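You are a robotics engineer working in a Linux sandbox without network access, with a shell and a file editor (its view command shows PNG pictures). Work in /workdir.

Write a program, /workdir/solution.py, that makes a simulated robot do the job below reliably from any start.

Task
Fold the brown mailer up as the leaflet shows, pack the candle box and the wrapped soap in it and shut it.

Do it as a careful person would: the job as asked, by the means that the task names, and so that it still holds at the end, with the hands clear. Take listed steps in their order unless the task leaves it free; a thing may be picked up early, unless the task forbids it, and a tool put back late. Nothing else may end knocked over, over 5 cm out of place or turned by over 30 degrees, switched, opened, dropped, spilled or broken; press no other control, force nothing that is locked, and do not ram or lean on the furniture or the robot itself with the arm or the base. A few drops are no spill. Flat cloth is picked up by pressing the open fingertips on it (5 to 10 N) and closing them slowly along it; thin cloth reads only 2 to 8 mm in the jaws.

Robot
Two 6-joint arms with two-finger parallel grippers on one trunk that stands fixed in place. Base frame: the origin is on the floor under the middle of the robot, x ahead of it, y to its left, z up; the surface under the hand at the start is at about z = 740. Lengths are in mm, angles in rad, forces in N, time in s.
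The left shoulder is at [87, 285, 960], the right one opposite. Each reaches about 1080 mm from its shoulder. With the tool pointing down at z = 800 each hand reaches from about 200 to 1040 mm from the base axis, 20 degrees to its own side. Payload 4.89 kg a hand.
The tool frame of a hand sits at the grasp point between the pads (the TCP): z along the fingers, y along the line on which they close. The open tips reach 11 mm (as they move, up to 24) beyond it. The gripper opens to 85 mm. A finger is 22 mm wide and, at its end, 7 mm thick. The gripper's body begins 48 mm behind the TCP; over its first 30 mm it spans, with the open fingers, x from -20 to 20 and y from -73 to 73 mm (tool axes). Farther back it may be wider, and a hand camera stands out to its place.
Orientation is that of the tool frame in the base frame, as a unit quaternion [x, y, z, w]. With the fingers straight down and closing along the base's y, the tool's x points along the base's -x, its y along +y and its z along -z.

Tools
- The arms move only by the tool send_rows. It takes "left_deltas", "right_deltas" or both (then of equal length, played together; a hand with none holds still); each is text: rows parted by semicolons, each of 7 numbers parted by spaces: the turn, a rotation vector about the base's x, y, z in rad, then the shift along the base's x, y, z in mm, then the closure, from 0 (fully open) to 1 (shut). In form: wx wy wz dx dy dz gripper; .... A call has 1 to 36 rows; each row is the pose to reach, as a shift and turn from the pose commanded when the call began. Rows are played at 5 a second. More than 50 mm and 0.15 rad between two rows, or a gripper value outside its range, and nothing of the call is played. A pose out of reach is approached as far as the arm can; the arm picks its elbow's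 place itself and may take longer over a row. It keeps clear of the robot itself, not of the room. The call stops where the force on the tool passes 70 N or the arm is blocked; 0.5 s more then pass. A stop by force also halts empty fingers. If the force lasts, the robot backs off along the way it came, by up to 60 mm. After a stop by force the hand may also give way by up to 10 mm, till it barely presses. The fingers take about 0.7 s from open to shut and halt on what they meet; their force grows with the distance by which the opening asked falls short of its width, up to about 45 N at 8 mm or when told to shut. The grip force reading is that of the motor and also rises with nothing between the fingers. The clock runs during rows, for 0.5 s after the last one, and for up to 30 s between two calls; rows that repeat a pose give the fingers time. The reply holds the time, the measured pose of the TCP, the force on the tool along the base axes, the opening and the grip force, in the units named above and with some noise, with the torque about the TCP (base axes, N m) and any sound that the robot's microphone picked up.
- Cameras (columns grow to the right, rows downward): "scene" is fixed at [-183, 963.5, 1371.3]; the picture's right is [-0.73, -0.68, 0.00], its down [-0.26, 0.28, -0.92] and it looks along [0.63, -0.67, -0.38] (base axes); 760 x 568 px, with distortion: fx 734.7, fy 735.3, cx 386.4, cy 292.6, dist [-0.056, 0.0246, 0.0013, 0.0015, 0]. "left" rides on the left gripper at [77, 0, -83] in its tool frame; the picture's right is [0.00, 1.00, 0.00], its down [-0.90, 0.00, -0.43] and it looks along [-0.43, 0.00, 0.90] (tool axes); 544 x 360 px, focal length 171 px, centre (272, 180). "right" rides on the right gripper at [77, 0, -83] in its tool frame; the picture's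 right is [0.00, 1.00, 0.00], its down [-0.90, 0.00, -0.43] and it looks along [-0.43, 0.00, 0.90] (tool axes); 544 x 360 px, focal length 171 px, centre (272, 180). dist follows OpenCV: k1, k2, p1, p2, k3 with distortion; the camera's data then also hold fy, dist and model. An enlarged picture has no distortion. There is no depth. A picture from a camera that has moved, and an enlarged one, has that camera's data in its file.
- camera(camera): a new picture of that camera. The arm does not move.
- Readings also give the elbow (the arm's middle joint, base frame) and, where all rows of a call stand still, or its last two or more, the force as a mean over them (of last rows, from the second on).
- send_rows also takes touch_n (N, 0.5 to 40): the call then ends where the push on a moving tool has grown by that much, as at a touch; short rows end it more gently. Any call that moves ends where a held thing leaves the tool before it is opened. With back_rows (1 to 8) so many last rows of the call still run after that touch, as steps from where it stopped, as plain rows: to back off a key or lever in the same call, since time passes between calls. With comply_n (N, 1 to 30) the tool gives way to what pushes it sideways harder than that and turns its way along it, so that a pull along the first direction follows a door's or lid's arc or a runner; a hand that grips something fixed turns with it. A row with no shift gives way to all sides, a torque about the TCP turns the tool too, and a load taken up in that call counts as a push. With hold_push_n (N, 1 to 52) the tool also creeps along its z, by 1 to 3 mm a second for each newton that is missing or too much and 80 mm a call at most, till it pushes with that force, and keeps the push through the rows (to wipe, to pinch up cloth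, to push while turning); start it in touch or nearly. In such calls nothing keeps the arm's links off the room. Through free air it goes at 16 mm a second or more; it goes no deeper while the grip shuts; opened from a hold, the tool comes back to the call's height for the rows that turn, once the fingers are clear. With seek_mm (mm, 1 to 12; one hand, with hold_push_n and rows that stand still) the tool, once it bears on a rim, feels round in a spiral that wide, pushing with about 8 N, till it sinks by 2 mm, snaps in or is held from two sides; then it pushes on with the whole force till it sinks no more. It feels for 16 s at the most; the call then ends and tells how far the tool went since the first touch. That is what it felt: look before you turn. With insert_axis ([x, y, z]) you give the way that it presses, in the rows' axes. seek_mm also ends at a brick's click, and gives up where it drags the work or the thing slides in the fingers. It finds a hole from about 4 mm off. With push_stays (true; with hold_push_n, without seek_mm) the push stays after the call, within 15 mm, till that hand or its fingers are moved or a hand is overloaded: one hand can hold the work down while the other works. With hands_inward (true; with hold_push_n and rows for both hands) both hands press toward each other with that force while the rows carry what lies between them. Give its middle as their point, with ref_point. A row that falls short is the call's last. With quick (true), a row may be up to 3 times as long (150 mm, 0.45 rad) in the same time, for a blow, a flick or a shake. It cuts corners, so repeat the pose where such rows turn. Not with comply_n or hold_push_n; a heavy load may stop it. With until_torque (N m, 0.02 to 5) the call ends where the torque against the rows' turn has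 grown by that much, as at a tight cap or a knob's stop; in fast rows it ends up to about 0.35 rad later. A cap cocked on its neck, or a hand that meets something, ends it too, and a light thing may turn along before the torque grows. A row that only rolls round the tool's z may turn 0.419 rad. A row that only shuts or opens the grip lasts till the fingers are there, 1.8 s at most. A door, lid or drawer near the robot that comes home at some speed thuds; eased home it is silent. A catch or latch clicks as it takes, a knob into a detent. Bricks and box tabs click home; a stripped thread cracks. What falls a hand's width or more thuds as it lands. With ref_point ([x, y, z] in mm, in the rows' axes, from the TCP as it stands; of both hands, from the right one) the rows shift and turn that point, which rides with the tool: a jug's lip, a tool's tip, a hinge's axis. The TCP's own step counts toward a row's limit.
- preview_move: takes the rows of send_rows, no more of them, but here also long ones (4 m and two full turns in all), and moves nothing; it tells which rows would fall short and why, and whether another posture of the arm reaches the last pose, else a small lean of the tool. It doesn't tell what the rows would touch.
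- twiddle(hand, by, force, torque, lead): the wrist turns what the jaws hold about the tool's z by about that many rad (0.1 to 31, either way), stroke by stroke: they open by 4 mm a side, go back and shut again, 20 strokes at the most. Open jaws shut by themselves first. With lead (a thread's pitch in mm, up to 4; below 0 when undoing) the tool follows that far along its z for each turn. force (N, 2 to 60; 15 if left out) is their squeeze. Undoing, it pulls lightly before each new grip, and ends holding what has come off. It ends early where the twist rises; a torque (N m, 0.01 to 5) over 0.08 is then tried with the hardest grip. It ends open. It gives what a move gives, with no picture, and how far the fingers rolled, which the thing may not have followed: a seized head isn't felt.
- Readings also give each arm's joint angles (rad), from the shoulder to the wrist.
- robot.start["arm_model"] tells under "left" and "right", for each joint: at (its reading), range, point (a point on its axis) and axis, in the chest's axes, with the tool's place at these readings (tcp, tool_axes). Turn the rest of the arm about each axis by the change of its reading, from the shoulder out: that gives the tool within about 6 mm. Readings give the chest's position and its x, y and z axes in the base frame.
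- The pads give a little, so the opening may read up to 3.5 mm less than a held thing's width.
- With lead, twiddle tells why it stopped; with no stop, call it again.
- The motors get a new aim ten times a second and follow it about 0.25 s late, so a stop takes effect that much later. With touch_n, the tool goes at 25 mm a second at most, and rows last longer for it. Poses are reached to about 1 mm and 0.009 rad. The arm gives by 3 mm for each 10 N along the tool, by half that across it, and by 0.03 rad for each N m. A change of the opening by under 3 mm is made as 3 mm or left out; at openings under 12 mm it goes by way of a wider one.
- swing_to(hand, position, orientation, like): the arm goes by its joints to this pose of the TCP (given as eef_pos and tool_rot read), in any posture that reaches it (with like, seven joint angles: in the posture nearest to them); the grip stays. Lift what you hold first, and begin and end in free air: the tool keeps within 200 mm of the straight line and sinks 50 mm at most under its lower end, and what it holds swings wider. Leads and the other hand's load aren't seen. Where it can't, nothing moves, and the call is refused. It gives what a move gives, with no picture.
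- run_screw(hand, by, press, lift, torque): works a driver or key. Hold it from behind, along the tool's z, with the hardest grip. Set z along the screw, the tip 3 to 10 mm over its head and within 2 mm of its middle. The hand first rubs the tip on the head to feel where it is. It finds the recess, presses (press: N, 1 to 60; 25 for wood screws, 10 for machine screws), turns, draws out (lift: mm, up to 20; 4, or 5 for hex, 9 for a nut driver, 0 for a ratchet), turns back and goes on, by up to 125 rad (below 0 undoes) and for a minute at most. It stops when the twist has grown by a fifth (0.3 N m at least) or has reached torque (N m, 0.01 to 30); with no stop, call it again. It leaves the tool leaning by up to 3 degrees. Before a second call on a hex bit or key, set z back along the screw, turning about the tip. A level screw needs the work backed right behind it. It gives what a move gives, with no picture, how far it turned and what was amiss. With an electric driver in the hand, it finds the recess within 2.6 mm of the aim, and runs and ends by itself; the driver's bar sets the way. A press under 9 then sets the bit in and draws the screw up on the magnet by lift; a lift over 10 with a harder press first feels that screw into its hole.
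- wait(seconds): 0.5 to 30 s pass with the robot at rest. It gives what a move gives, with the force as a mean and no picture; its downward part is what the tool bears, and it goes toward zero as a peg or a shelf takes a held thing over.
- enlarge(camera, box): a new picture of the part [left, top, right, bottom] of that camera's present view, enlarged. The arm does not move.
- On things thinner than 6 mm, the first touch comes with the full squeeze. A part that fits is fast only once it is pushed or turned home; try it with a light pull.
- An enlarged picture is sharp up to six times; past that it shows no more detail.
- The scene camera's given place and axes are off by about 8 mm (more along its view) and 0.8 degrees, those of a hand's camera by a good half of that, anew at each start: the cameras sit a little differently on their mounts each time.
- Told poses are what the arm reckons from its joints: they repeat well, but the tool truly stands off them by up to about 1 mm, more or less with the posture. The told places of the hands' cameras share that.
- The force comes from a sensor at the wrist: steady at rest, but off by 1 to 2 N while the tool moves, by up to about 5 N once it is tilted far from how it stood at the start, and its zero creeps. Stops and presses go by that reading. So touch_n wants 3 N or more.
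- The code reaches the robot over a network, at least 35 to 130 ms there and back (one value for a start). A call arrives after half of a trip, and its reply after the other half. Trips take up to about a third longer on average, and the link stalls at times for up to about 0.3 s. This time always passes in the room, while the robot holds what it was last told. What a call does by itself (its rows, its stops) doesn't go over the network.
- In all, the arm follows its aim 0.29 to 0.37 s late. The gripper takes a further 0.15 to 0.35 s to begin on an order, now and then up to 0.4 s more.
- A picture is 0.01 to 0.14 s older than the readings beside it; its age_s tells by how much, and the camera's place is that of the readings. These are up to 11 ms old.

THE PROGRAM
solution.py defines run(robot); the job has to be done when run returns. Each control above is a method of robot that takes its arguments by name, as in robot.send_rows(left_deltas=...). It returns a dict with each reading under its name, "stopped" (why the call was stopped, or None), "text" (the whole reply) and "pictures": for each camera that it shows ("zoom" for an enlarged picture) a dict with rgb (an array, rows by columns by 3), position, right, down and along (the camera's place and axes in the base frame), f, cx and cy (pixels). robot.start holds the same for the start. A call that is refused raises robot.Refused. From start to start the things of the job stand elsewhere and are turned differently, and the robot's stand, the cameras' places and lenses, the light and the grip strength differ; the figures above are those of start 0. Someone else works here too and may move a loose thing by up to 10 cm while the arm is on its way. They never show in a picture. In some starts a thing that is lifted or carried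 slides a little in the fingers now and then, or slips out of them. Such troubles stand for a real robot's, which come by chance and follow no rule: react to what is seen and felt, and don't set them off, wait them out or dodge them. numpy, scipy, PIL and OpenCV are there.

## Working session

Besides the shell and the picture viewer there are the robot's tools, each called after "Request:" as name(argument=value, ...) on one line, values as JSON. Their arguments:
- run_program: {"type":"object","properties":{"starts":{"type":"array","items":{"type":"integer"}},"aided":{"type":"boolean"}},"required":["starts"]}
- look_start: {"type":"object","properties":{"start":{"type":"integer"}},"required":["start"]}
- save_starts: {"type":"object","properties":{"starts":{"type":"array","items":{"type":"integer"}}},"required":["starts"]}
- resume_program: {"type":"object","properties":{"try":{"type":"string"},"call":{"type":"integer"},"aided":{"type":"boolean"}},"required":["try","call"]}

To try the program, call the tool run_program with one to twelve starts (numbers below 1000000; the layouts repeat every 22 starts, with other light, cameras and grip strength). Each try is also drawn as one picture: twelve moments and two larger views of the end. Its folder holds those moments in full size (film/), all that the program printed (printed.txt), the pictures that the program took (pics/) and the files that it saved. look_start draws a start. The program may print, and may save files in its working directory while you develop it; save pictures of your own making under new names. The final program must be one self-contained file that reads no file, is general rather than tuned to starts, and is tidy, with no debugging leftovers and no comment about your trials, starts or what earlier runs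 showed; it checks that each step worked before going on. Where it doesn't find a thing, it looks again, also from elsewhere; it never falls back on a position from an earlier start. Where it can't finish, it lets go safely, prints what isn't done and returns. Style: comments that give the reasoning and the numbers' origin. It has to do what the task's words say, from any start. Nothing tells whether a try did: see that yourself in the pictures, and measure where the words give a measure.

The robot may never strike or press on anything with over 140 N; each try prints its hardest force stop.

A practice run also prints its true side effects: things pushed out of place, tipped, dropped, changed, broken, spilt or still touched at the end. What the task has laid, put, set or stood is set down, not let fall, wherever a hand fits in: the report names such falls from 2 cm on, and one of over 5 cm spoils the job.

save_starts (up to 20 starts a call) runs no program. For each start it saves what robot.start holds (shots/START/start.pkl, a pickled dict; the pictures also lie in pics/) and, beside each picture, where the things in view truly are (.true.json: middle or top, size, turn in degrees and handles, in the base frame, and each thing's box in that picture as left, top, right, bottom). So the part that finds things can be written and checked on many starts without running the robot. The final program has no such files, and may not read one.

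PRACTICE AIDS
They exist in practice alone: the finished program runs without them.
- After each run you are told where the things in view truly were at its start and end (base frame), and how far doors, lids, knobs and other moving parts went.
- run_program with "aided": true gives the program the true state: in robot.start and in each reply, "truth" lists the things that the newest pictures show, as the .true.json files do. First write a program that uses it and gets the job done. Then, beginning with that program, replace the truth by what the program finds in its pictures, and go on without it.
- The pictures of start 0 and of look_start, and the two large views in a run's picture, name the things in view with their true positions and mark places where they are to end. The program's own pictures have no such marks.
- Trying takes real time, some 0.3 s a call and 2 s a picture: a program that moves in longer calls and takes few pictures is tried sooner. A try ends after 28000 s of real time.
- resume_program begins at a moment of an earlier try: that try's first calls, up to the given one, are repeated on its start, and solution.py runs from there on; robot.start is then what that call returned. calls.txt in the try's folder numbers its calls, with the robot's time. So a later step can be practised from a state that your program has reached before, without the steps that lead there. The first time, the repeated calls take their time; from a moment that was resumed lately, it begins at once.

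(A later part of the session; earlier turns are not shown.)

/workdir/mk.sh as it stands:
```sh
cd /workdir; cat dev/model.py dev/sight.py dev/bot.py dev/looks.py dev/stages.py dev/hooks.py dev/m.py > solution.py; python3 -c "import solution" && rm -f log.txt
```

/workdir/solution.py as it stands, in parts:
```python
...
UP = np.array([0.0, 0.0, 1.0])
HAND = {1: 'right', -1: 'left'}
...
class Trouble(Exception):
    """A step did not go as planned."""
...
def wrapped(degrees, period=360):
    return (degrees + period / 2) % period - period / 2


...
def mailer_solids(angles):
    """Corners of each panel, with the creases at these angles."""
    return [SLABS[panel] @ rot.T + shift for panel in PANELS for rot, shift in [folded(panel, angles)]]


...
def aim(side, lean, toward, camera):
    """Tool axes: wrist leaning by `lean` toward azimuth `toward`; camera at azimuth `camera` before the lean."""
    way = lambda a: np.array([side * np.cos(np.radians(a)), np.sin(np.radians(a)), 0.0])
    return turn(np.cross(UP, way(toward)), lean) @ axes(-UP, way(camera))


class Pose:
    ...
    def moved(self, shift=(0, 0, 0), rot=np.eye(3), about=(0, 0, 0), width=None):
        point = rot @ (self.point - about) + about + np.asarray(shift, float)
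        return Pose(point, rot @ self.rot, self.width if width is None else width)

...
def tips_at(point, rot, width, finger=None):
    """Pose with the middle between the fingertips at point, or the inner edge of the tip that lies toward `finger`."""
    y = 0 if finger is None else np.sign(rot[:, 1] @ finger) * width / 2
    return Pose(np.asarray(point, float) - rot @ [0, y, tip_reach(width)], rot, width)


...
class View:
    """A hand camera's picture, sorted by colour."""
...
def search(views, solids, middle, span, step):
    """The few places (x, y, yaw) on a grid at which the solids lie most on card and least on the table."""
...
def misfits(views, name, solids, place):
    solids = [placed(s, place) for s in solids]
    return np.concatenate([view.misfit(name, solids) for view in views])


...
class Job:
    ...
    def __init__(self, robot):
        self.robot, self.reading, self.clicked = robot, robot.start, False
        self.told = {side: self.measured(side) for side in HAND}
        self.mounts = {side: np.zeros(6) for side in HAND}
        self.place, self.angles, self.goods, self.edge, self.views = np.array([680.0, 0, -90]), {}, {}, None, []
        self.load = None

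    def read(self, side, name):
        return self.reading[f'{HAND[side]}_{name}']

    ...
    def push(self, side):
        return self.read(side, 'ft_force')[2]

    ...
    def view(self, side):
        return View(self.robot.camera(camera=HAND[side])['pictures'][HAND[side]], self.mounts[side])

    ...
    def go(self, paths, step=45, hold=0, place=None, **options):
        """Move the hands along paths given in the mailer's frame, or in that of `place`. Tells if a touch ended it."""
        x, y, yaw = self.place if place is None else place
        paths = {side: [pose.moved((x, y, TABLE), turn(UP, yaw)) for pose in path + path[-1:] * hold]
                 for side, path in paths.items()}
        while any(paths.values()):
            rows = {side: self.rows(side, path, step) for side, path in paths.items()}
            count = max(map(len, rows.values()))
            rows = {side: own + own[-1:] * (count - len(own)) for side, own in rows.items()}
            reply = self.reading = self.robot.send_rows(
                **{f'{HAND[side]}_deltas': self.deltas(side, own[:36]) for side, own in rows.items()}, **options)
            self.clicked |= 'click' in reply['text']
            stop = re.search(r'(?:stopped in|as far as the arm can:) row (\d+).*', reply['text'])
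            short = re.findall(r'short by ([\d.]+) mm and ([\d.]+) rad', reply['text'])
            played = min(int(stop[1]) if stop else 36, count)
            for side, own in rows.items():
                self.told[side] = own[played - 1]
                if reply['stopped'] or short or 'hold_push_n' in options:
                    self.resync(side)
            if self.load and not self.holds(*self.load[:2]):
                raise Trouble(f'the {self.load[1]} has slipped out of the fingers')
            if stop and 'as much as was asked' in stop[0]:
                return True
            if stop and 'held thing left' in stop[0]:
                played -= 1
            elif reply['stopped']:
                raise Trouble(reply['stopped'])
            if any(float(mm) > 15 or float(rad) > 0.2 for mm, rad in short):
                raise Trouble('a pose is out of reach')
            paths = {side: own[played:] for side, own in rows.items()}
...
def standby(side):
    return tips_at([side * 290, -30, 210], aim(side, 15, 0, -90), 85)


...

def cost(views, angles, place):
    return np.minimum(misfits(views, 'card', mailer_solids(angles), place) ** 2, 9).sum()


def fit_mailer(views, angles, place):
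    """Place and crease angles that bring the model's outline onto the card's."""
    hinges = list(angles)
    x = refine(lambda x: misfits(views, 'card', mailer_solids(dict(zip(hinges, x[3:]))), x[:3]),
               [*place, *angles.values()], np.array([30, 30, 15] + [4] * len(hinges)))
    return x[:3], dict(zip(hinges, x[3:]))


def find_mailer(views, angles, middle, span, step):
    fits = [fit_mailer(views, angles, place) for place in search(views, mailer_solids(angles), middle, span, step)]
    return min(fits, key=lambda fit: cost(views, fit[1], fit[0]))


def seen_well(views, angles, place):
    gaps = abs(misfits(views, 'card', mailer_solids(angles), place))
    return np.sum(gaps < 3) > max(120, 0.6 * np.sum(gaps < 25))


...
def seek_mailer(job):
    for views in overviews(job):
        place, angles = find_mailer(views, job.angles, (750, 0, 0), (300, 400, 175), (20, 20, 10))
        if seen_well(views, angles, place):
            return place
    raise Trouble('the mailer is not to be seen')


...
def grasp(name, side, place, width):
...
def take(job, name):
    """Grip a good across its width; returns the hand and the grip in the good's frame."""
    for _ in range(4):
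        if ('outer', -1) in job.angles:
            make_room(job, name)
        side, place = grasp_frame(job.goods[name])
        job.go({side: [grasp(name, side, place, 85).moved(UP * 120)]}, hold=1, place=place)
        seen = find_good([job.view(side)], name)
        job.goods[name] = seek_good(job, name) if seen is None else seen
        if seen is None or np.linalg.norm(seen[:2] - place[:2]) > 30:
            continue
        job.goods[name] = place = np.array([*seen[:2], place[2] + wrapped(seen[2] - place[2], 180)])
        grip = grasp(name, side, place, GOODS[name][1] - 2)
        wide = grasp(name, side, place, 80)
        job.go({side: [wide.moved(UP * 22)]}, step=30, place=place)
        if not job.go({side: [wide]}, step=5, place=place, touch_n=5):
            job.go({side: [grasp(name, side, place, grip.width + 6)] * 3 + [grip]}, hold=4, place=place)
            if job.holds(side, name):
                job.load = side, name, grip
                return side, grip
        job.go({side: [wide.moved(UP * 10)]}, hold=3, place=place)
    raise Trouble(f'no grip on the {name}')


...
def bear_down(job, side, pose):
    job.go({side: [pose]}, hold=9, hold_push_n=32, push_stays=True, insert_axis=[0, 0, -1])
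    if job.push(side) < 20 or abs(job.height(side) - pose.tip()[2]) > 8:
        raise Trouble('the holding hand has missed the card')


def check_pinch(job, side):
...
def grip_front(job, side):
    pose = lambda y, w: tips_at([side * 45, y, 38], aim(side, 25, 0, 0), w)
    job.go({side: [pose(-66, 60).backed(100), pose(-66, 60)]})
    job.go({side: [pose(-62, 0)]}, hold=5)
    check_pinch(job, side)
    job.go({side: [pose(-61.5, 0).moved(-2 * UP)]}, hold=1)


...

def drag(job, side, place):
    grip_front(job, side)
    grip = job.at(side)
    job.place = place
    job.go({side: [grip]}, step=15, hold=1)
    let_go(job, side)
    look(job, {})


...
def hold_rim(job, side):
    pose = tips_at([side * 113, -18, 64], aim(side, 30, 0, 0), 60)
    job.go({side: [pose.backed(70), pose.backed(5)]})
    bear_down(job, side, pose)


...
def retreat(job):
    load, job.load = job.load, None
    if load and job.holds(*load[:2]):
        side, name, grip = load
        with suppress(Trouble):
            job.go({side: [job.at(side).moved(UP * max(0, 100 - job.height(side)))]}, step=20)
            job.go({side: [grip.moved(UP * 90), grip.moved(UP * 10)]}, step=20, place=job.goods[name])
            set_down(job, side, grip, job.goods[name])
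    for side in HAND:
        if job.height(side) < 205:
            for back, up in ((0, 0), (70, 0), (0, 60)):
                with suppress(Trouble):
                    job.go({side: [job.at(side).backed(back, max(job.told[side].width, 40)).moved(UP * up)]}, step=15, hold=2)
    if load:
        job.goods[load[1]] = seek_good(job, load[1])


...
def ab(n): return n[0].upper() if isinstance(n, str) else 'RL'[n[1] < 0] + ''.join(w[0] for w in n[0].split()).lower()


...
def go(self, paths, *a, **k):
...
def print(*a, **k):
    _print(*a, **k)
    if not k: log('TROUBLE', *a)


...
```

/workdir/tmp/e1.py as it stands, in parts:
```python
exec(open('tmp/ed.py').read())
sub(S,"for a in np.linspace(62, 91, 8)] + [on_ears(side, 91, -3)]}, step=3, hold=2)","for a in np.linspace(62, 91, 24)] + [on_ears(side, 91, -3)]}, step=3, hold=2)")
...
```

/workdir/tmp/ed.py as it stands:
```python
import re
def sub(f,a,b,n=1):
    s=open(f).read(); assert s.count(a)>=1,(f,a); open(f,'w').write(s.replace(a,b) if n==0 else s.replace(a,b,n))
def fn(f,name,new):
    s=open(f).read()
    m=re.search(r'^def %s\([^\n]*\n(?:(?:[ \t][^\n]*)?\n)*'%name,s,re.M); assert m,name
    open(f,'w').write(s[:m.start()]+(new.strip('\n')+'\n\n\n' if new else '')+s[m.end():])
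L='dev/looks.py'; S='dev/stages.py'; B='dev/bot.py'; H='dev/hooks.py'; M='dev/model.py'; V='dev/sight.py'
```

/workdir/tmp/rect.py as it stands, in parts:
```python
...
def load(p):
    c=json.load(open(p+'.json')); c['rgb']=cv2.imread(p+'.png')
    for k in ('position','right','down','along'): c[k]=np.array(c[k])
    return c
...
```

```bash
cd /workdir; cat > tmp/lk.py <<'E'
import numpy as np,sys,glob,pickle,time
sys.path[:0]=['.']
from solution import *
import builtins; print=builtins.print
def measure(views, angles, expected, place, rounds):
    place, angles = find_mailer(views, angles, place, (120, 120, 42), (12, 12, 6))
    for _ in range(rounds):
        for hinge, wanted in expected.items():
            angles[hinge] = min(range(-40, 121, 5), key=lambda a: cost(views, {**angles, hinge: a}, place) + ((a - wanted) / 8) ** 2)
        place, angles = fit_mailer(views, angles, place)
    return place, angles
for d in ('runs/061_start12','runs/061_start13','runs/057_start8','runs/057_start10'):
    for rec in pickle.load(open(d+'/looks.pkl','rb')):
        if rec['fn']!='look' or not any(k in ('lid','tuck') or k[0]=='wing' for k in rec['args'][0]): continue
        ex=rec['args'][0]; views=[View(p,rec['mounts'][s]) for p,s in zip(rec['pics'][:2],HAND)]
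        for rounds,e in ((1,ex),(3,ex),(3,{'lid':rec['before'][1]['lid'],**ex})):
            t=time.time(); place,a=measure(views,{**rec['before'][1],**ex},e,rec['before'][0],rounds)
            print(d[5:] if rounds==1 else '   ',rec['n'],rounds,np.round(place-rec['true'],1).tolist(),' '.join('%s=%.0f/%.0f'%(ab(h),a[h],rec['A'].get(h,0)) for h in a if h in('lid','tuck') or h[0]=='wing'),'cost %.0f'%cost(views,a,place),seen_well(views,a,place),'%.1fs'%(time.time()-t))
E
python3 tmp/lk.py; rm -f log.txt
```

```text
061_start12 245 1 [3.5, 1.6, -7.4] L=4/10 Lw=45/1 cost 1873 True 2.3s
    245 3 [3.5, 1.2, -7.3] L=1/10 Lw=43/1 cost 1864 True 4.1s
    245 3 [3.2, 1.4, -7.1] L=1/10 Lw=42/1 cost 1850 True 4.4s
061_start12 252 1 [1.2, 0.2, -0.1] L=5/31 Lw=6/-8 cost 1262 True 2.1s
    252 3 [1.2, 0.1, -0.1] L=8/31 Lw=7/-8 cost 1239 True 3.5s
    252 3 [1.1, 0.1, -0.0] L=31/31 Lw=-8/-8 cost 314 True 3.1s
061_start12 271 1 [-8.1, -155.0, 22.5] L=5/89 Lw=90/-25 cost 432 False 0.8s
    271 3 [-8.2, -156.4, 22.6] L=5/89 Lw=90/-25 cost 432 False 1.3s
    271 3 [-8.2, -155.0, 22.5] L=5/89 Lw=90/-25 cost 432 False 1.7s
061_start13 228 1 [1.7, 1.0, 0.7] L=-1/-2 Lw=96/94 cost 215 True 1.2s
    228 3 [1.7, 1.0, 0.7] L=-1/-2 Lw=96/94 cost 215 True 2.0s
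    228 3 [1.7, 1.0, 0.7] L=-1/-2 Lw=97/94 cost 215 True 2.2s
061_start13 239 1 [1.0, 1.3, 0.7] L=-2/-1 Lw=96/94 Rw=90/92 cost 332 True 1.0s
    239 3 [1.0, 1.3, 0.7] L=-2/-1 Lw=96/94 Rw=90/92 cost 331 True 1.7s
    239 3 [0.9, 1.2, 0.7] L=-2/-1 Lw=96/94 Rw=91/92 cost 332 True 2.5s
061_start13 255 1 [1.4, 1.3, -0.2] L=25/26 Lw=92/94 Rw=90/92 T=42/40 cost 281 True 1.3s
    255 3 [1.4, 1.2, -0.2] L=25/26 Lw=92/94 Rw=90/92 T=42/40 cost 281 True 2.6s
    255 3 [1.4, 1.2, -0.2] L=25/26 Lw=92/94 Rw=90/92 T=42/40 cost 281 True 2.5s
061_start13 272 1 [1.9, 1.2, 0.5] L=43/43 Lw=92/94 Rw=90/91 T=75/75 cost 392 True 1.8s
    272 3 [1.9, 1.2, 0.5] L=43/43 Lw=92/94 Rw=90/91 T=75/75 cost 392 True 3.0s
    272 3 [1.9, 1.2, 0.5] L=43/43 Lw=92/94 Rw=90/91 T=75/75 cost 392 True 3.0s
061_start13 288 1 [1.7, 0.4, 0.3] L=90/89 Lw=92/94 Rw=90/91 T=90/90 cost 533 True 1.1s
    288 3 [1.7, 0.3, 0.3] L=90/89 Lw=92/94 Rw=90/91 T=90/90 cost 533 True 1.8s
    288 3 [1.7, 0.3, 0.3] L=90/89 Lw=92/94 Rw=90/91 T=90/90 cost 533 True 1.8s
057_start8 217 1 [1.5, 0.2, 0.5] L=-1/-1 Lw=95/91 cost 129 True 1.3s
    217 3 [1.5, 0.2, 0.5] L=-1/-1 Lw=95/91 cost 129 True 2.4s
    217 3 [1.5, 0.2, 0.6] L=-1/-1 Lw=96/91 cost 134 True 2.7s
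057_start8 228 1 [1.9, 0.5, -0.3] L=-2/-1 Lw=95/91 Rw=70/71 cost 113 True 1.6s
    228 3 [1.9, 0.5, -0.3] L=-2/-1 Lw=95/91 Rw=70/71 cost 113 True 2.4s
    228 3 [1.9, 0.6, -0.4] L=-2/-1 Lw=95/91 Rw=67/71 cost 117 True 3.0s
057_start8 248 1 [1.7, 1.0, 0.1] L=-2/-1 Lw=95/91 Rw=92/91 cost 159 True 2.5s
    248 3 [1.7, 1.0, 0.1] L=-2/-1 Lw=95/91 Rw=92/91 cost 158 True 4.7s
    248 3 [1.7, 0.9, -0.0] L=-2/-1 Lw=94/91 Rw=94/91 cost 162 True 4.4s
057_start8 264 1 [1.4, 0.4, -0.4] L=25/27 Lw=91/91 Rw=89/91 T=41/40 cost 123 True 1.6s
    264 3 [1.4, 0.4, -0.4] L=25/27 Lw=91/91 Rw=89/91 T=41/40 cost 123 True 3.5s
    264 3 [1.4, 0.4, -0.4] L=25/27 Lw=91/91 Rw=89/91 T=41/40 cost 123 True 3.4s
057_start8 279 1 [1.4, 0.8, -0.4] L=51/54 Lw=91/91 Rw=89/91 T=35/35 cost 115 True 1.5s
    279 3 [1.4, 0.8, -0.4] L=51/54 Lw=91/91 Rw=89/91 T=35/35 cost 115 True 2.7s
    279 3 [1.4, 0.8, -0.4] L=51/54 Lw=91/91 Rw=89/91 T=35/35 cost 115 True 2.6s
057_start8 294 1 [1.6, 0.4, -0.4] L=53/55 Lw=91/91 Rw=89/91 T=33/34 cost 183 True 1.3s
    294 3 [1.6, 0.4, -0.4] L=53/55 Lw=91/91 Rw=89/91 T=33/34 cost 183 True 2.4s
    294 3 [1.6, 0.4, -0.4] L=53/55 Lw=91/91 Rw=89/91 T=33/34 cost 183 True 2.3s
057_start8 309 1 [1.8, 0.8, -0.3] L=54/54 Lw=91/91 Rw=89/91 T=34/34 cost 247 True 1.2s
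    309 3 [1.8, 0.7, -0.3] L=54/54 Lw=91/91 Rw=89/91 T=34/34 cost 247 True 2.1s
    309 3 [1.8, 0.7, -0.3] L=54/54 Lw=91/91 Rw=89/91 T=34/34 cost 247 True 2.3s
057_start10 251 1 [0.6, 0.1, -0.0] L=-1/-1 Lw=94/92 cost 148 True 1.6s
    251 3 [0.6, 0.1, -0.0] L=-1/-1 Lw=94/92 cost 148 True 3.1s
    251 3 [0.6, 0.2, 0.0] L=-1/-1 Lw=95/92 cost 154 True 2.9s
057_start10 262 1 [1.0, 0.1, 0.1] L=-2/-1 Lw=95/92 Rw=94/92 cost 140 True 2.0s
    262 3 [1.0, 0.1, 0.1] L=-2/-1 Lw=95/92 Rw=94/92 cost 140 True 3.3s
    262 3 [1.0, 0.0, 0.0] L=-2/-1 Lw=95/92 Rw=96/92 cost 158 True 3.0s
057_start10 278 1 [0.4, 0.6, 0.1] L=25/26 Lw=90/92 Rw=89/92 T=41/40 cost 199 True 1.3s
    278 3 [0.4, 0.6, 0.1] L=25/26 Lw=90/92 Rw=88/92 T=41/40 cost 198 True 2.4s
    278 3 [0.4, 0.6, 0.1] L=25/26 Lw=90/92 Rw=88/92 T=41/40 cost 198 True 2.5s
057_start10 293 1 [-1.0, -1.2, -0.4] L=53/55 Lw=90/92 Rw=89/92 T=33/33 cost 216 True 2.6s
    293 3 [1.2, -1.2, -0.3] L=51/55 Lw=90/92 Rw=89/92 T=33/33 cost 179 True 4.3s
    293 3 [1.2, -1.2, -0.3] L=51/55 Lw=90/92 Rw=89/92 T=33/33 cost 179 True 4.4s
057_start10 308 1 [-0.9, -0.5, -0.3] L=55/55 Lw=90/92 Rw=89/92 T=30/31 cost 161 True 2.6s
    308 3 [-0.8, -0.5, -0.3] L=54/55 Lw=90/92 Rw=89/92 T=30/31 cost 159 True 4.0s
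    308 3 [-0.8, -0.5, -0.3] L=54/55 Lw=90/92 Rw=89/92 T=30/31 cost 159 True 4.2s
057_start10 323 1 [-1.8, -1.3, -0.2] L=55/55 Lw=90/92 Rw=89/92 T=30/31 cost 314 True 3.2s
    323 3 [-1.8, -1.3, -0.3] L=55/55 Lw=90/92 Rw=89/92 T=30/31 cost 304 True 5.4s
    323 3 [-1.8, -1.3, -0.3] L=55/55 Lw=90/92 Rw=89/92 T=30/31 cost 304 True 5.3s
```

```bash
cd /workdir; cat > tmp/e.py <<'E'
exec(open('tmp/ed.py').read())
fn(L,'look','''def measure_creases(views, angles, expected, place):
    place, angles = find_mailer(views, angles, place, (120, 120, 42), (12, 12, 6))
    for hinge, wanted in expected.items():
        angles[hinge] = min(range(-40, 121, 5), key=lambda a: cost(views, {**angles, hinge: a}, place) + ((a - wanted) / 8) ** 2)
    return fit_mailer(views, angles, place)


def look(job, expected):
    """Find the mailer anew, and measure the creases that were just worked."""
    before = {**dict.fromkeys(expected, 0), **job.angles}
    job.angles = {**before, **expected}
    if 'lid' in before:
        expected = {'lid': before['lid'], **expected}
    for _ in range(2):
        job.go({side: [standby(side)] for side in HAND}, hold=1, place=(*job.place[:2], -90))
        job.views = views = [job.view(side) for side in HAND]
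        fit = measure_creases(views, job.angles, expected, job.place)
        if agreement(views, *fit) < 0.8 and before != job.angles:
            fit = min(fit, measure_creases(views, before, expected, job.place), key=lambda fit: cost(views, *fit))
        job.place, job.angles = fit
        if agreement(views, *fit) > 0.6:
            return
        job.place = seek_mailer(job)
''')
fn(L,'seen_well','''def agreement(views, place, angles):
    """Share of the card's border near the model that lies on its outline; 200 points at least are expected."""
    gaps = abs(misfits(views, 'card', mailer_solids(angles), place))
    return np.sum(gaps < 3) / max(200, np.sum(gaps < 25))
''')
sub(L,"if seen_well(views, angles, place):","if agreement(views, place, angles) > 0.6:")
sub(L,"def cost(views, angles, place):","def cost(views, place, angles):")
sub(L,"cost(views, fit[1], fit[0])","cost(views, *fit)")
sub(L,"cost(views, {**angles, hinge: a}, place)","cost(views, place, {**angles, hinge: a})")
sub(B,"        self.load = None\n","        self.load = self.holder = None\n")
sub(B,"""        while any(paths.values()):
""","""        if self.holder in paths:
            self.holder = None
        while any(paths.values()):
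""")
sub(B,"""            if stop and 'as much as was asked' in stop[0]:""","""            if self.holder and self.push(self.holder) < 12:
                raise Trouble('the holding hand has lost the card')
            if stop and 'as much as was asked' in stop[0]:""")
sub(S,"""        raise Trouble('the holding hand has missed the card')
""","""        raise Trouble('the holding hand has missed the card')
    job.holder = side
""")
sub(S,"    load, job.load = job.load, None\n","    load, job.load, job.holder = job.load, None, None\n")
sub(S,"tips_at([side * 113, -18, 64], aim(side, 30, 0, 0), 60)","tips_at([side * 111.5, -18, 65], aim(side, 17, 0, 0), 60)")
sub(S,"""def drag(job, side, place):
    grip_front(job, side)""","""def drag(job, side, place):
    job.go({side: [standby(side)]})
    grip_front(job, side)""")
sub(S,"""    for _ in range(4):
        if ('outer', -1) in job.angles:""","""    for shift in (0, -25, 20, 0):
        if ('outer', -1) in job.angles:""")
sub(S,"grasp(name, side, place, 85).moved(UP * 120)]}","grasp(name, side, place, 85).moved((shift, shift, 120))]}")
E
python3 tmp/e.py; sh mk.sh; cat > tmp/lk.py <<'E'
import numpy as np,sys,glob,pickle,time
sys.path[:0]=['.']
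from solution import *
import builtins; print=builtins.print
for d in sorted(glob.glob('runs/061_*'))+['runs/057_start8','runs/057_start10']:
    out=[]
    for rec in pickle.load(open(d+'/looks.pkl','rb')):
        if rec['fn']!='look': continue
        ex=rec['args'][0]; views=[View(p,rec['mounts'][s]) for p,s in zip(rec['pics'][:2],HAND)]
        before={**dict.fromkeys(ex,0),**rec['before'][1]}; start={**before,**ex}
        if 'lid' in before: ex={'lid':before['lid'],**ex}
        fit=measure_creases(views,start,ex,rec['before'][0]); a=agreement(views,*fit); s='%.2f'%a
        if a<0.9:
            f2=measure_creases(views,before,ex,rec['before'][0]); s+='(%d %s>%.2f %d %s)'%(cost(views,*fit),np.round(fit[0]-rec['true']).astype(int).tolist(),agreement(views,*f2),cost(views,*f2),np.round(f2[0]-rec['true']).astype(int).tolist())
        out.append(s)
    print(d[5:],*out)
E
python3 tmp/lk.py; rm -f log.txt
```

```text
061_start12 0.88(1062 [1, 6, 0]>0.88 1062 [1, 6, 0]) 0.83(1380 [1, 7, 0]>0.83 1380 [1, 7, 0]) 0.99 0.97 0.99 0.99 1.00 1.00 0.99 1.00 1.00 0.72(1886 [4, 2, -7]>0.98 357 [1, 1, 0]) 0.97 0.07(432 [-8, -155, 23]>0.09 423 [25, -123, 10])
061_start13 0.67(2462 [-2, 4, 1]>0.67 2462 [-2, 4, 1]) 0.75(2356 [-2, 3, 0]>0.75 2356 [-2, 3, 0]) 0.96 0.95 0.92 0.93 0.98 0.99 0.99 0.98 0.99 0.99 0.99 0.99 0.99 1.00
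061_start14 0.80(1508 [-3, 1, -1]>0.80 1508 [-3, 1, -1]) 0.82(1539 [-4, 1, -1]>0.82 1539 [-4, 1, -1]) 1.00 0.99 1.00 1.00 0.99 1.00 0.99 0.99 1.00 1.00 0.98 0.99 1.00 1.00
061_start15 0.88(1336 [-1, 1, 0]>0.88 1336 [-1, 1, 0]) 0.92 0.92 0.99 0.97 0.93 0.95 0.99 1.00 1.00 1.00 0.99 0.99 0.99 0.98 1.00
061_start17 0.88(1319 [1, 1, -1]>0.88 1319 [1, 1, -1]) 0.87(1346 [2, 2, -1]>0.87 1346 [2, 2, -1]) 0.98 0.99 1.00 0.98 0.98 1.00 0.99 0.99 0.99 0.99 0.99 0.98 1.00
061_start19 0.99 0.99 1.00 0.99 0.98 0.99 0.96 0.96 0.97 0.98 0.98 0.98 0.98 0.99
057_start8 0.81(1276 [0, -7, 0]>0.81 1276 [0, -7, 0]) 0.81(1386 [1, -6, 0]>0.81 1386 [1, -6, 0]) 1.00 1.00 0.95 0.99 1.00 0.99 1.00 1.00 0.99 1.00 0.99 0.99 1.00 1.00 1.00 0.99
057_start10 0.94 0.88(1517 [-1, -1, 0]>0.88 1517 [-1, -1, 0]) 0.95 0.96 0.95 1.00 0.99 0.99 0.99 1.00 1.00 1.00 1.00 1.00 1.00 1.00 1.00
```

```bash
cd /workdir; cat > tmp/lk2.py <<'E'
import numpy as np,sys,glob,pickle,time
sys.path[:0]=['.']
from solution import *
import builtins; print=builtins.print
for d in sorted(glob.glob('runs/061_*')+glob.glob('runs/057_*')+glob.glob('runs/054_*')):
    out=[]
    for rec in pickle.load(open(d+'/looks.pkl','rb')):
        if rec['fn']=='calibrate': out.append(str(np.round(np.r_[rec['mounts'][1],rec['mounts'][-1]],1).tolist())); break
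        views=[View(p,np.zeros(6)) for p,s in zip(rec['pics'][:2],HAND)]
        pl,a=fit_mailer(views,{},rec['true'])
        g=abs(misfits(views,'card',mailer_solids({}),pl)); g2=abs(misfits(views,'card',mailer_solids({}),fit_mailer(views,{},rec['true']+[0,0,180])[0]))
        out.append('%.2f/%.2f(%.2f)'%(np.sum(g<3)/np.sum(g<25),np.sum(g<5)/np.sum(g<25),np.sum(g2<5)/np.sum(g2<25)))
    print(d[5:],*out)
E
python3 tmp/lk2.py; rm -f log.txt
```

```text
054_start0 0.85/1.00(0.91) 0.93/0.96(0.89) 0.90/0.95(0.83) [-1.7, -1.5, 3.4, 0.1, -0.0, 0.1, -2.8, 4.5, 13.4, 0.1, -0.6, 0.3]
054_start1 0.73/0.98(0.88) 0.71/0.99(0.81) 0.89/0.98(0.82) 0.81/0.97(0.85) 0.81/0.97(0.84) 0.96/1.00(0.84) [4.3, -1.5, -2.3, 0.2, 0.1, -0.1, -1.4, 2.3, -4.7, 0.3, -0.0, 0.2]
054_start3 0.60/0.89(0.81) 0.66/0.95(0.83) 0.72/0.97(0.86) [5.2, -5.8, 8.1, 0.2, -0.2, -0.3, 0.7, 1.8, 6.2, -0.2, 0.7, -0.2]
054_start4 0.80/0.93(0.80) 0.85/0.96(0.84) 0.82/0.95(0.75) 0.82/0.91(0.82) 0.83/0.98(0.86) 0.83/0.97(0.86) [-0.3, -1.6, -1.7, -0.1, 0.0, -0.4, 3.7, -0.1, 7.8, 0.1, 0.2, -0.4]
054_start8 0.83/1.00(0.89) 0.80/0.93(0.78) 0.80/0.97(0.80) [5.6, -0.4, 9.6, 0.1, 0.5, 0.1, -1.8, -0.9, -6.0, -0.1, -0.0, -0.1]
054_start9 0.95/0.98(0.87) 0.83/0.98(0.81) 0.91/0.99(0.87) 0.90/0.99(0.83) 0.91/0.99(0.83) [1.5, 1.7, 4.4, 0.4, -0.2, -0.5, -5.1, 0.2, 11.8, 0.1, -0.4, -0.4]
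057_start10 0.90/1.00(0.89) 0.94/0.99(0.87) 0.88/0.98(0.84) [2.7, -0.5, 4.5, 0.2, -0.1, -0.3, -2.0, 3.8, 2.5, 0.3, -0.2, -0.8]
057_start11 0.87/1.00(0.95) 0.88/0.96(0.85) 0.89/0.96(0.84) [-1.9, 3.9, -0.4, 0.1, 0.4, -0.6, -5.0, -1.4, 5.4, -0.0, -0.3, -0.2]
057_start2 0.98/0.99(0.93) 0.99/0.99(0.91) 0.99/0.99(0.88) 0.96/0.97(0.87) [-1.9, -2.5, 1.6, 0.0, -0.1, -0.0, 3.9, 6.4, -0.7, 0.1, -0.4, 0.2]
057_start5 0.80/1.00(0.88) 0.90/0.98(0.85) 0.89/0.96(0.83) [-0.7, -2.9, -1.5, -0.6, 0.0, 0.6, 1.7, -2.5, 9.8, 0.3, -0.4, -0.1]
057_start6 0.84/0.98(0.89) 0.92/1.00(0.86) 0.89/1.00(0.84) [6.6, -1.0, 6.0, 0.1, -0.1, 0.1, 1.2, 6.7, 1.7, 0.2, -0.1, -0.3]
057_start8 0.83/1.00(0.89) 0.81/0.92(0.75) 0.81/0.97(0.79) [5.2, -0.1, 9.6, 0.1, 0.5, 0.1, -1.8, -1.0, -5.9, -0.2, 0.0, -0.2]
061_start12 0.89/0.99(0.91) 0.88/0.96(0.82) 0.83/0.91(0.76) [3.8, -2.2, 4.2, -0.2, -0.2, -0.3, -4.1, -0.0, 2.9, 0.1, -0.3, -0.2]
061_start13 0.67/0.98(0.92) 0.68/0.96(0.82) 0.75/0.97(0.85) [2.6, 0.6, 8.6, 0.3, -0.1, -0.3, -1.0, 4.0, -4.7, -0.2, -0.2, -0.3]
061_start14 0.76/0.90(0.80) 0.80/0.99(0.85) 0.82/0.98(0.84) [-4.0, 5.6, 12.4, -0.2, 0.2, 0.5, -0.4, 0.5, 8.6, -0.1, 0.2, 0.2]
061_start15 0.73/0.82(0.70) 0.88/0.99(0.81) 0.92/0.99(0.87) 0.92/0.98(0.86) [1.2, 0.7, -6.7, -0.1, -0.6, 0.2, -3.2, 0.5, 9.9, -0.2, 0.2, 0.3]
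061_start17 0.74/0.94(0.87) 0.88/0.99(0.87) 0.87/0.99(0.86) [3.0, 4.0, 4.3, 0.0, -0.1, -0.3, -2.4, -3.2, -4.0, 0.3, 0.1, 0.4]
061_start19 0.98/1.00(0.89) 0.99/0.99(0.85) 0.99/0.99(0.85) [-1.0, 3.9, 1.3, 0.6, 0.2, -0.5, 1.0, 0.4, 4.0, -0.3, -0.3, 0.1]
```

```bash
cd /workdir; cat > tmp/lk2.py <<'E'
import numpy as np,sys,glob,pickle,time
sys.path[:0]=['.']
from solution import *
import builtins; print=builtins.print
for d in sorted(glob.glob('runs/061_*')+glob.glob('runs/057_*')+glob.glob('runs/054_*')):
    out=[]
    rec=pickle.load(open(d+'/looks.pkl','rb'))[0]
    views=[View(p,np.zeros(6)) for p,s in zip(rec['pics'][:2],HAND)]
    for place in search(views, mailer_solids({}), (750, 0, 0), (300, 400, 175), (20, 20, 10)):
        pl,a=fit_mailer(views,{},place); g=abs(misfits(views,'card',mailer_solids({}),pl))
        out.append('%d:%d/%d/%d'%(wrapped(pl[2]-rec['true'][2]),*(np.minimum(g**2,c*c).sum() for c in (3,5,8))))
    print(d[5:],*out)
E
python3 tmp/lk2.py; rm -f log.txt
```

```text
054_start0 -93:4513/11081/24055 0:2839/5658/11547 119:5027/12259/26293 -122:4960/12294/26748
054_start1 -122:4415/10559/21715 0:2575/4664/8083 96:4490/11354/25283 124:4204/10069/20346
054_start3 0:2726/5347/6738 120:4086/9793/19418 -122:4047/9699/19665
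054_start4 -121:4415/10729/22269 -96:4416/10735/22961 0:2107/4331/7722 71:4898/12311/27317 93:4409/10421/22159 119:4465/10787/22216
054_start8 0:1562/2170/2677 84:2695/6474/13792 121:2635/6070/11559 -128:2794/6571/13353
054_start9 123:3843/9271/19031 -129:3805/8967/18540 -110:3804/9265/19389 -81:4026/9886/21778 0:1502/2133/3482
057_start10 -95:4230/10088/20437 0:1513/2495/4303 36:4861/12164/26315 79:4418/10926/24724 130:4341/10311/21074 179:2640/6068/13685 -115:4267/10078/19873
057_start11 0:1433/2282/3378 96:3849/8951/17862 122:4061/9468/18739 -122:4133/9717/19633
057_start2 0:1803/2389/3677 110:4678/11012/22201 -120:4825/11565/23234
057_start5 -93:3389/7981/16367 -80:3835/9526/21052 -39:3983/10042/22650 0:1771/3238/5110 119:3750/8824/17999 147:3971/9891/21072
057_start6 0:2225/4120/7257 128:4845/11584/23351 -179:3189/6894/15438 -115:4909/11808/24455 -94:4308/9847/20344
057_start8 0:1559/2167/2674 82:2723/6407/13607 121:2634/6070/11557 -128:2794/6571/13353
061_start12 0:1671/2946/5024 123:4862/11612/23314 179:2531/6074/13640 -114:4674/11281/23580 -97:4309/10092/20474
061_start13 0:3112/5137/8222 118:4434/10952/23367 -123:4474/10954/23364
061_start14 -121:3485/8149/15789 0:2186/3746/5594 122:3624/8699/17721 -124:3464/8140/15924
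061_start15 -117:3979/9671/19314 -95:3810/9282/19658 0:2194/4490/7970 82:4085/10328/23295 124:3940/9499/19106
061_start17 0:1968/4093/6487 114:3615/8583/17412 -129:3927/9616/20438
061_start19 0:1098/1888/3721 94:3085/7390/15259 122:3074/7095/13741 -119:3475/8531/17777 -99:3235/7658/15970
```

```bash
cd /workdir; cat > tmp/e.py <<'E'
exec(open('tmp/ed.py').read())
sub(L,"""        fit = measure_creases(views, job.angles, expected, job.place)
        if agreement(views, *fit) < 0.8 and before != job.angles:
            fit = min(fit, measure_creases(views, before, expected, job.place), key=lambda fit: cost(views, *fit))
        job.place, job.angles = fit
        if agreement(views, *fit) > 0.6:
            return
""","""        taken, unchanged = (measure_creases(views, angles, expected, job.place) for angles in (job.angles, before))
        fit = unchanged if cost(views, *unchanged) < 0.7 * cost(views, *taken) else taken
        if seen_well(views, *fit):
            job.place, job.angles = fit
            return
""")
fn(L,'agreement','''def seen_well(views, place, angles):
    gaps = abs(misfits(views, 'card', mailer_solids(angles), place))
    return np.sum(gaps < 5) > max(120, 0.65 * np.sum(gaps < 25))
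''')
sub(L,"if agreement(views, place, angles) > 0.6:","if seen_well(views, place, angles):")
E
python3 tmp/e.py; sh mk.sh; grep -n "def look" -A22 dev/looks.py
```

```text
110:def look(job, expected):
111-    """Find the mailer anew, and measure the creases that were just worked."""
112-    before = {**dict.fromkeys(expected, 0), **job.angles}
113-    job.angles = {**before, **expected}
114-    if 'lid' in before:
115-        expected = {'lid': before['lid'], **expected}
116-    for _ in range(2):
117-        job.go({side: [standby(side)] for side in HAND}, hold=1, place=(*job.place[:2], -90))
118-        job.views = views = [job.view(side) for side in HAND]
119-        taken, unchanged = (measure_creases(views, angles, expected, job.place) for angles in (job.angles, before))
120-        fit = unchanged if cost(views, *unchanged) < 0.7 * cost(views, *taken) else taken
121-        if seen_well(views, *fit):
122-            job.place, job.angles = fit
123-            return
124-        job.place = seek_mailer(job)
125-
126-
```

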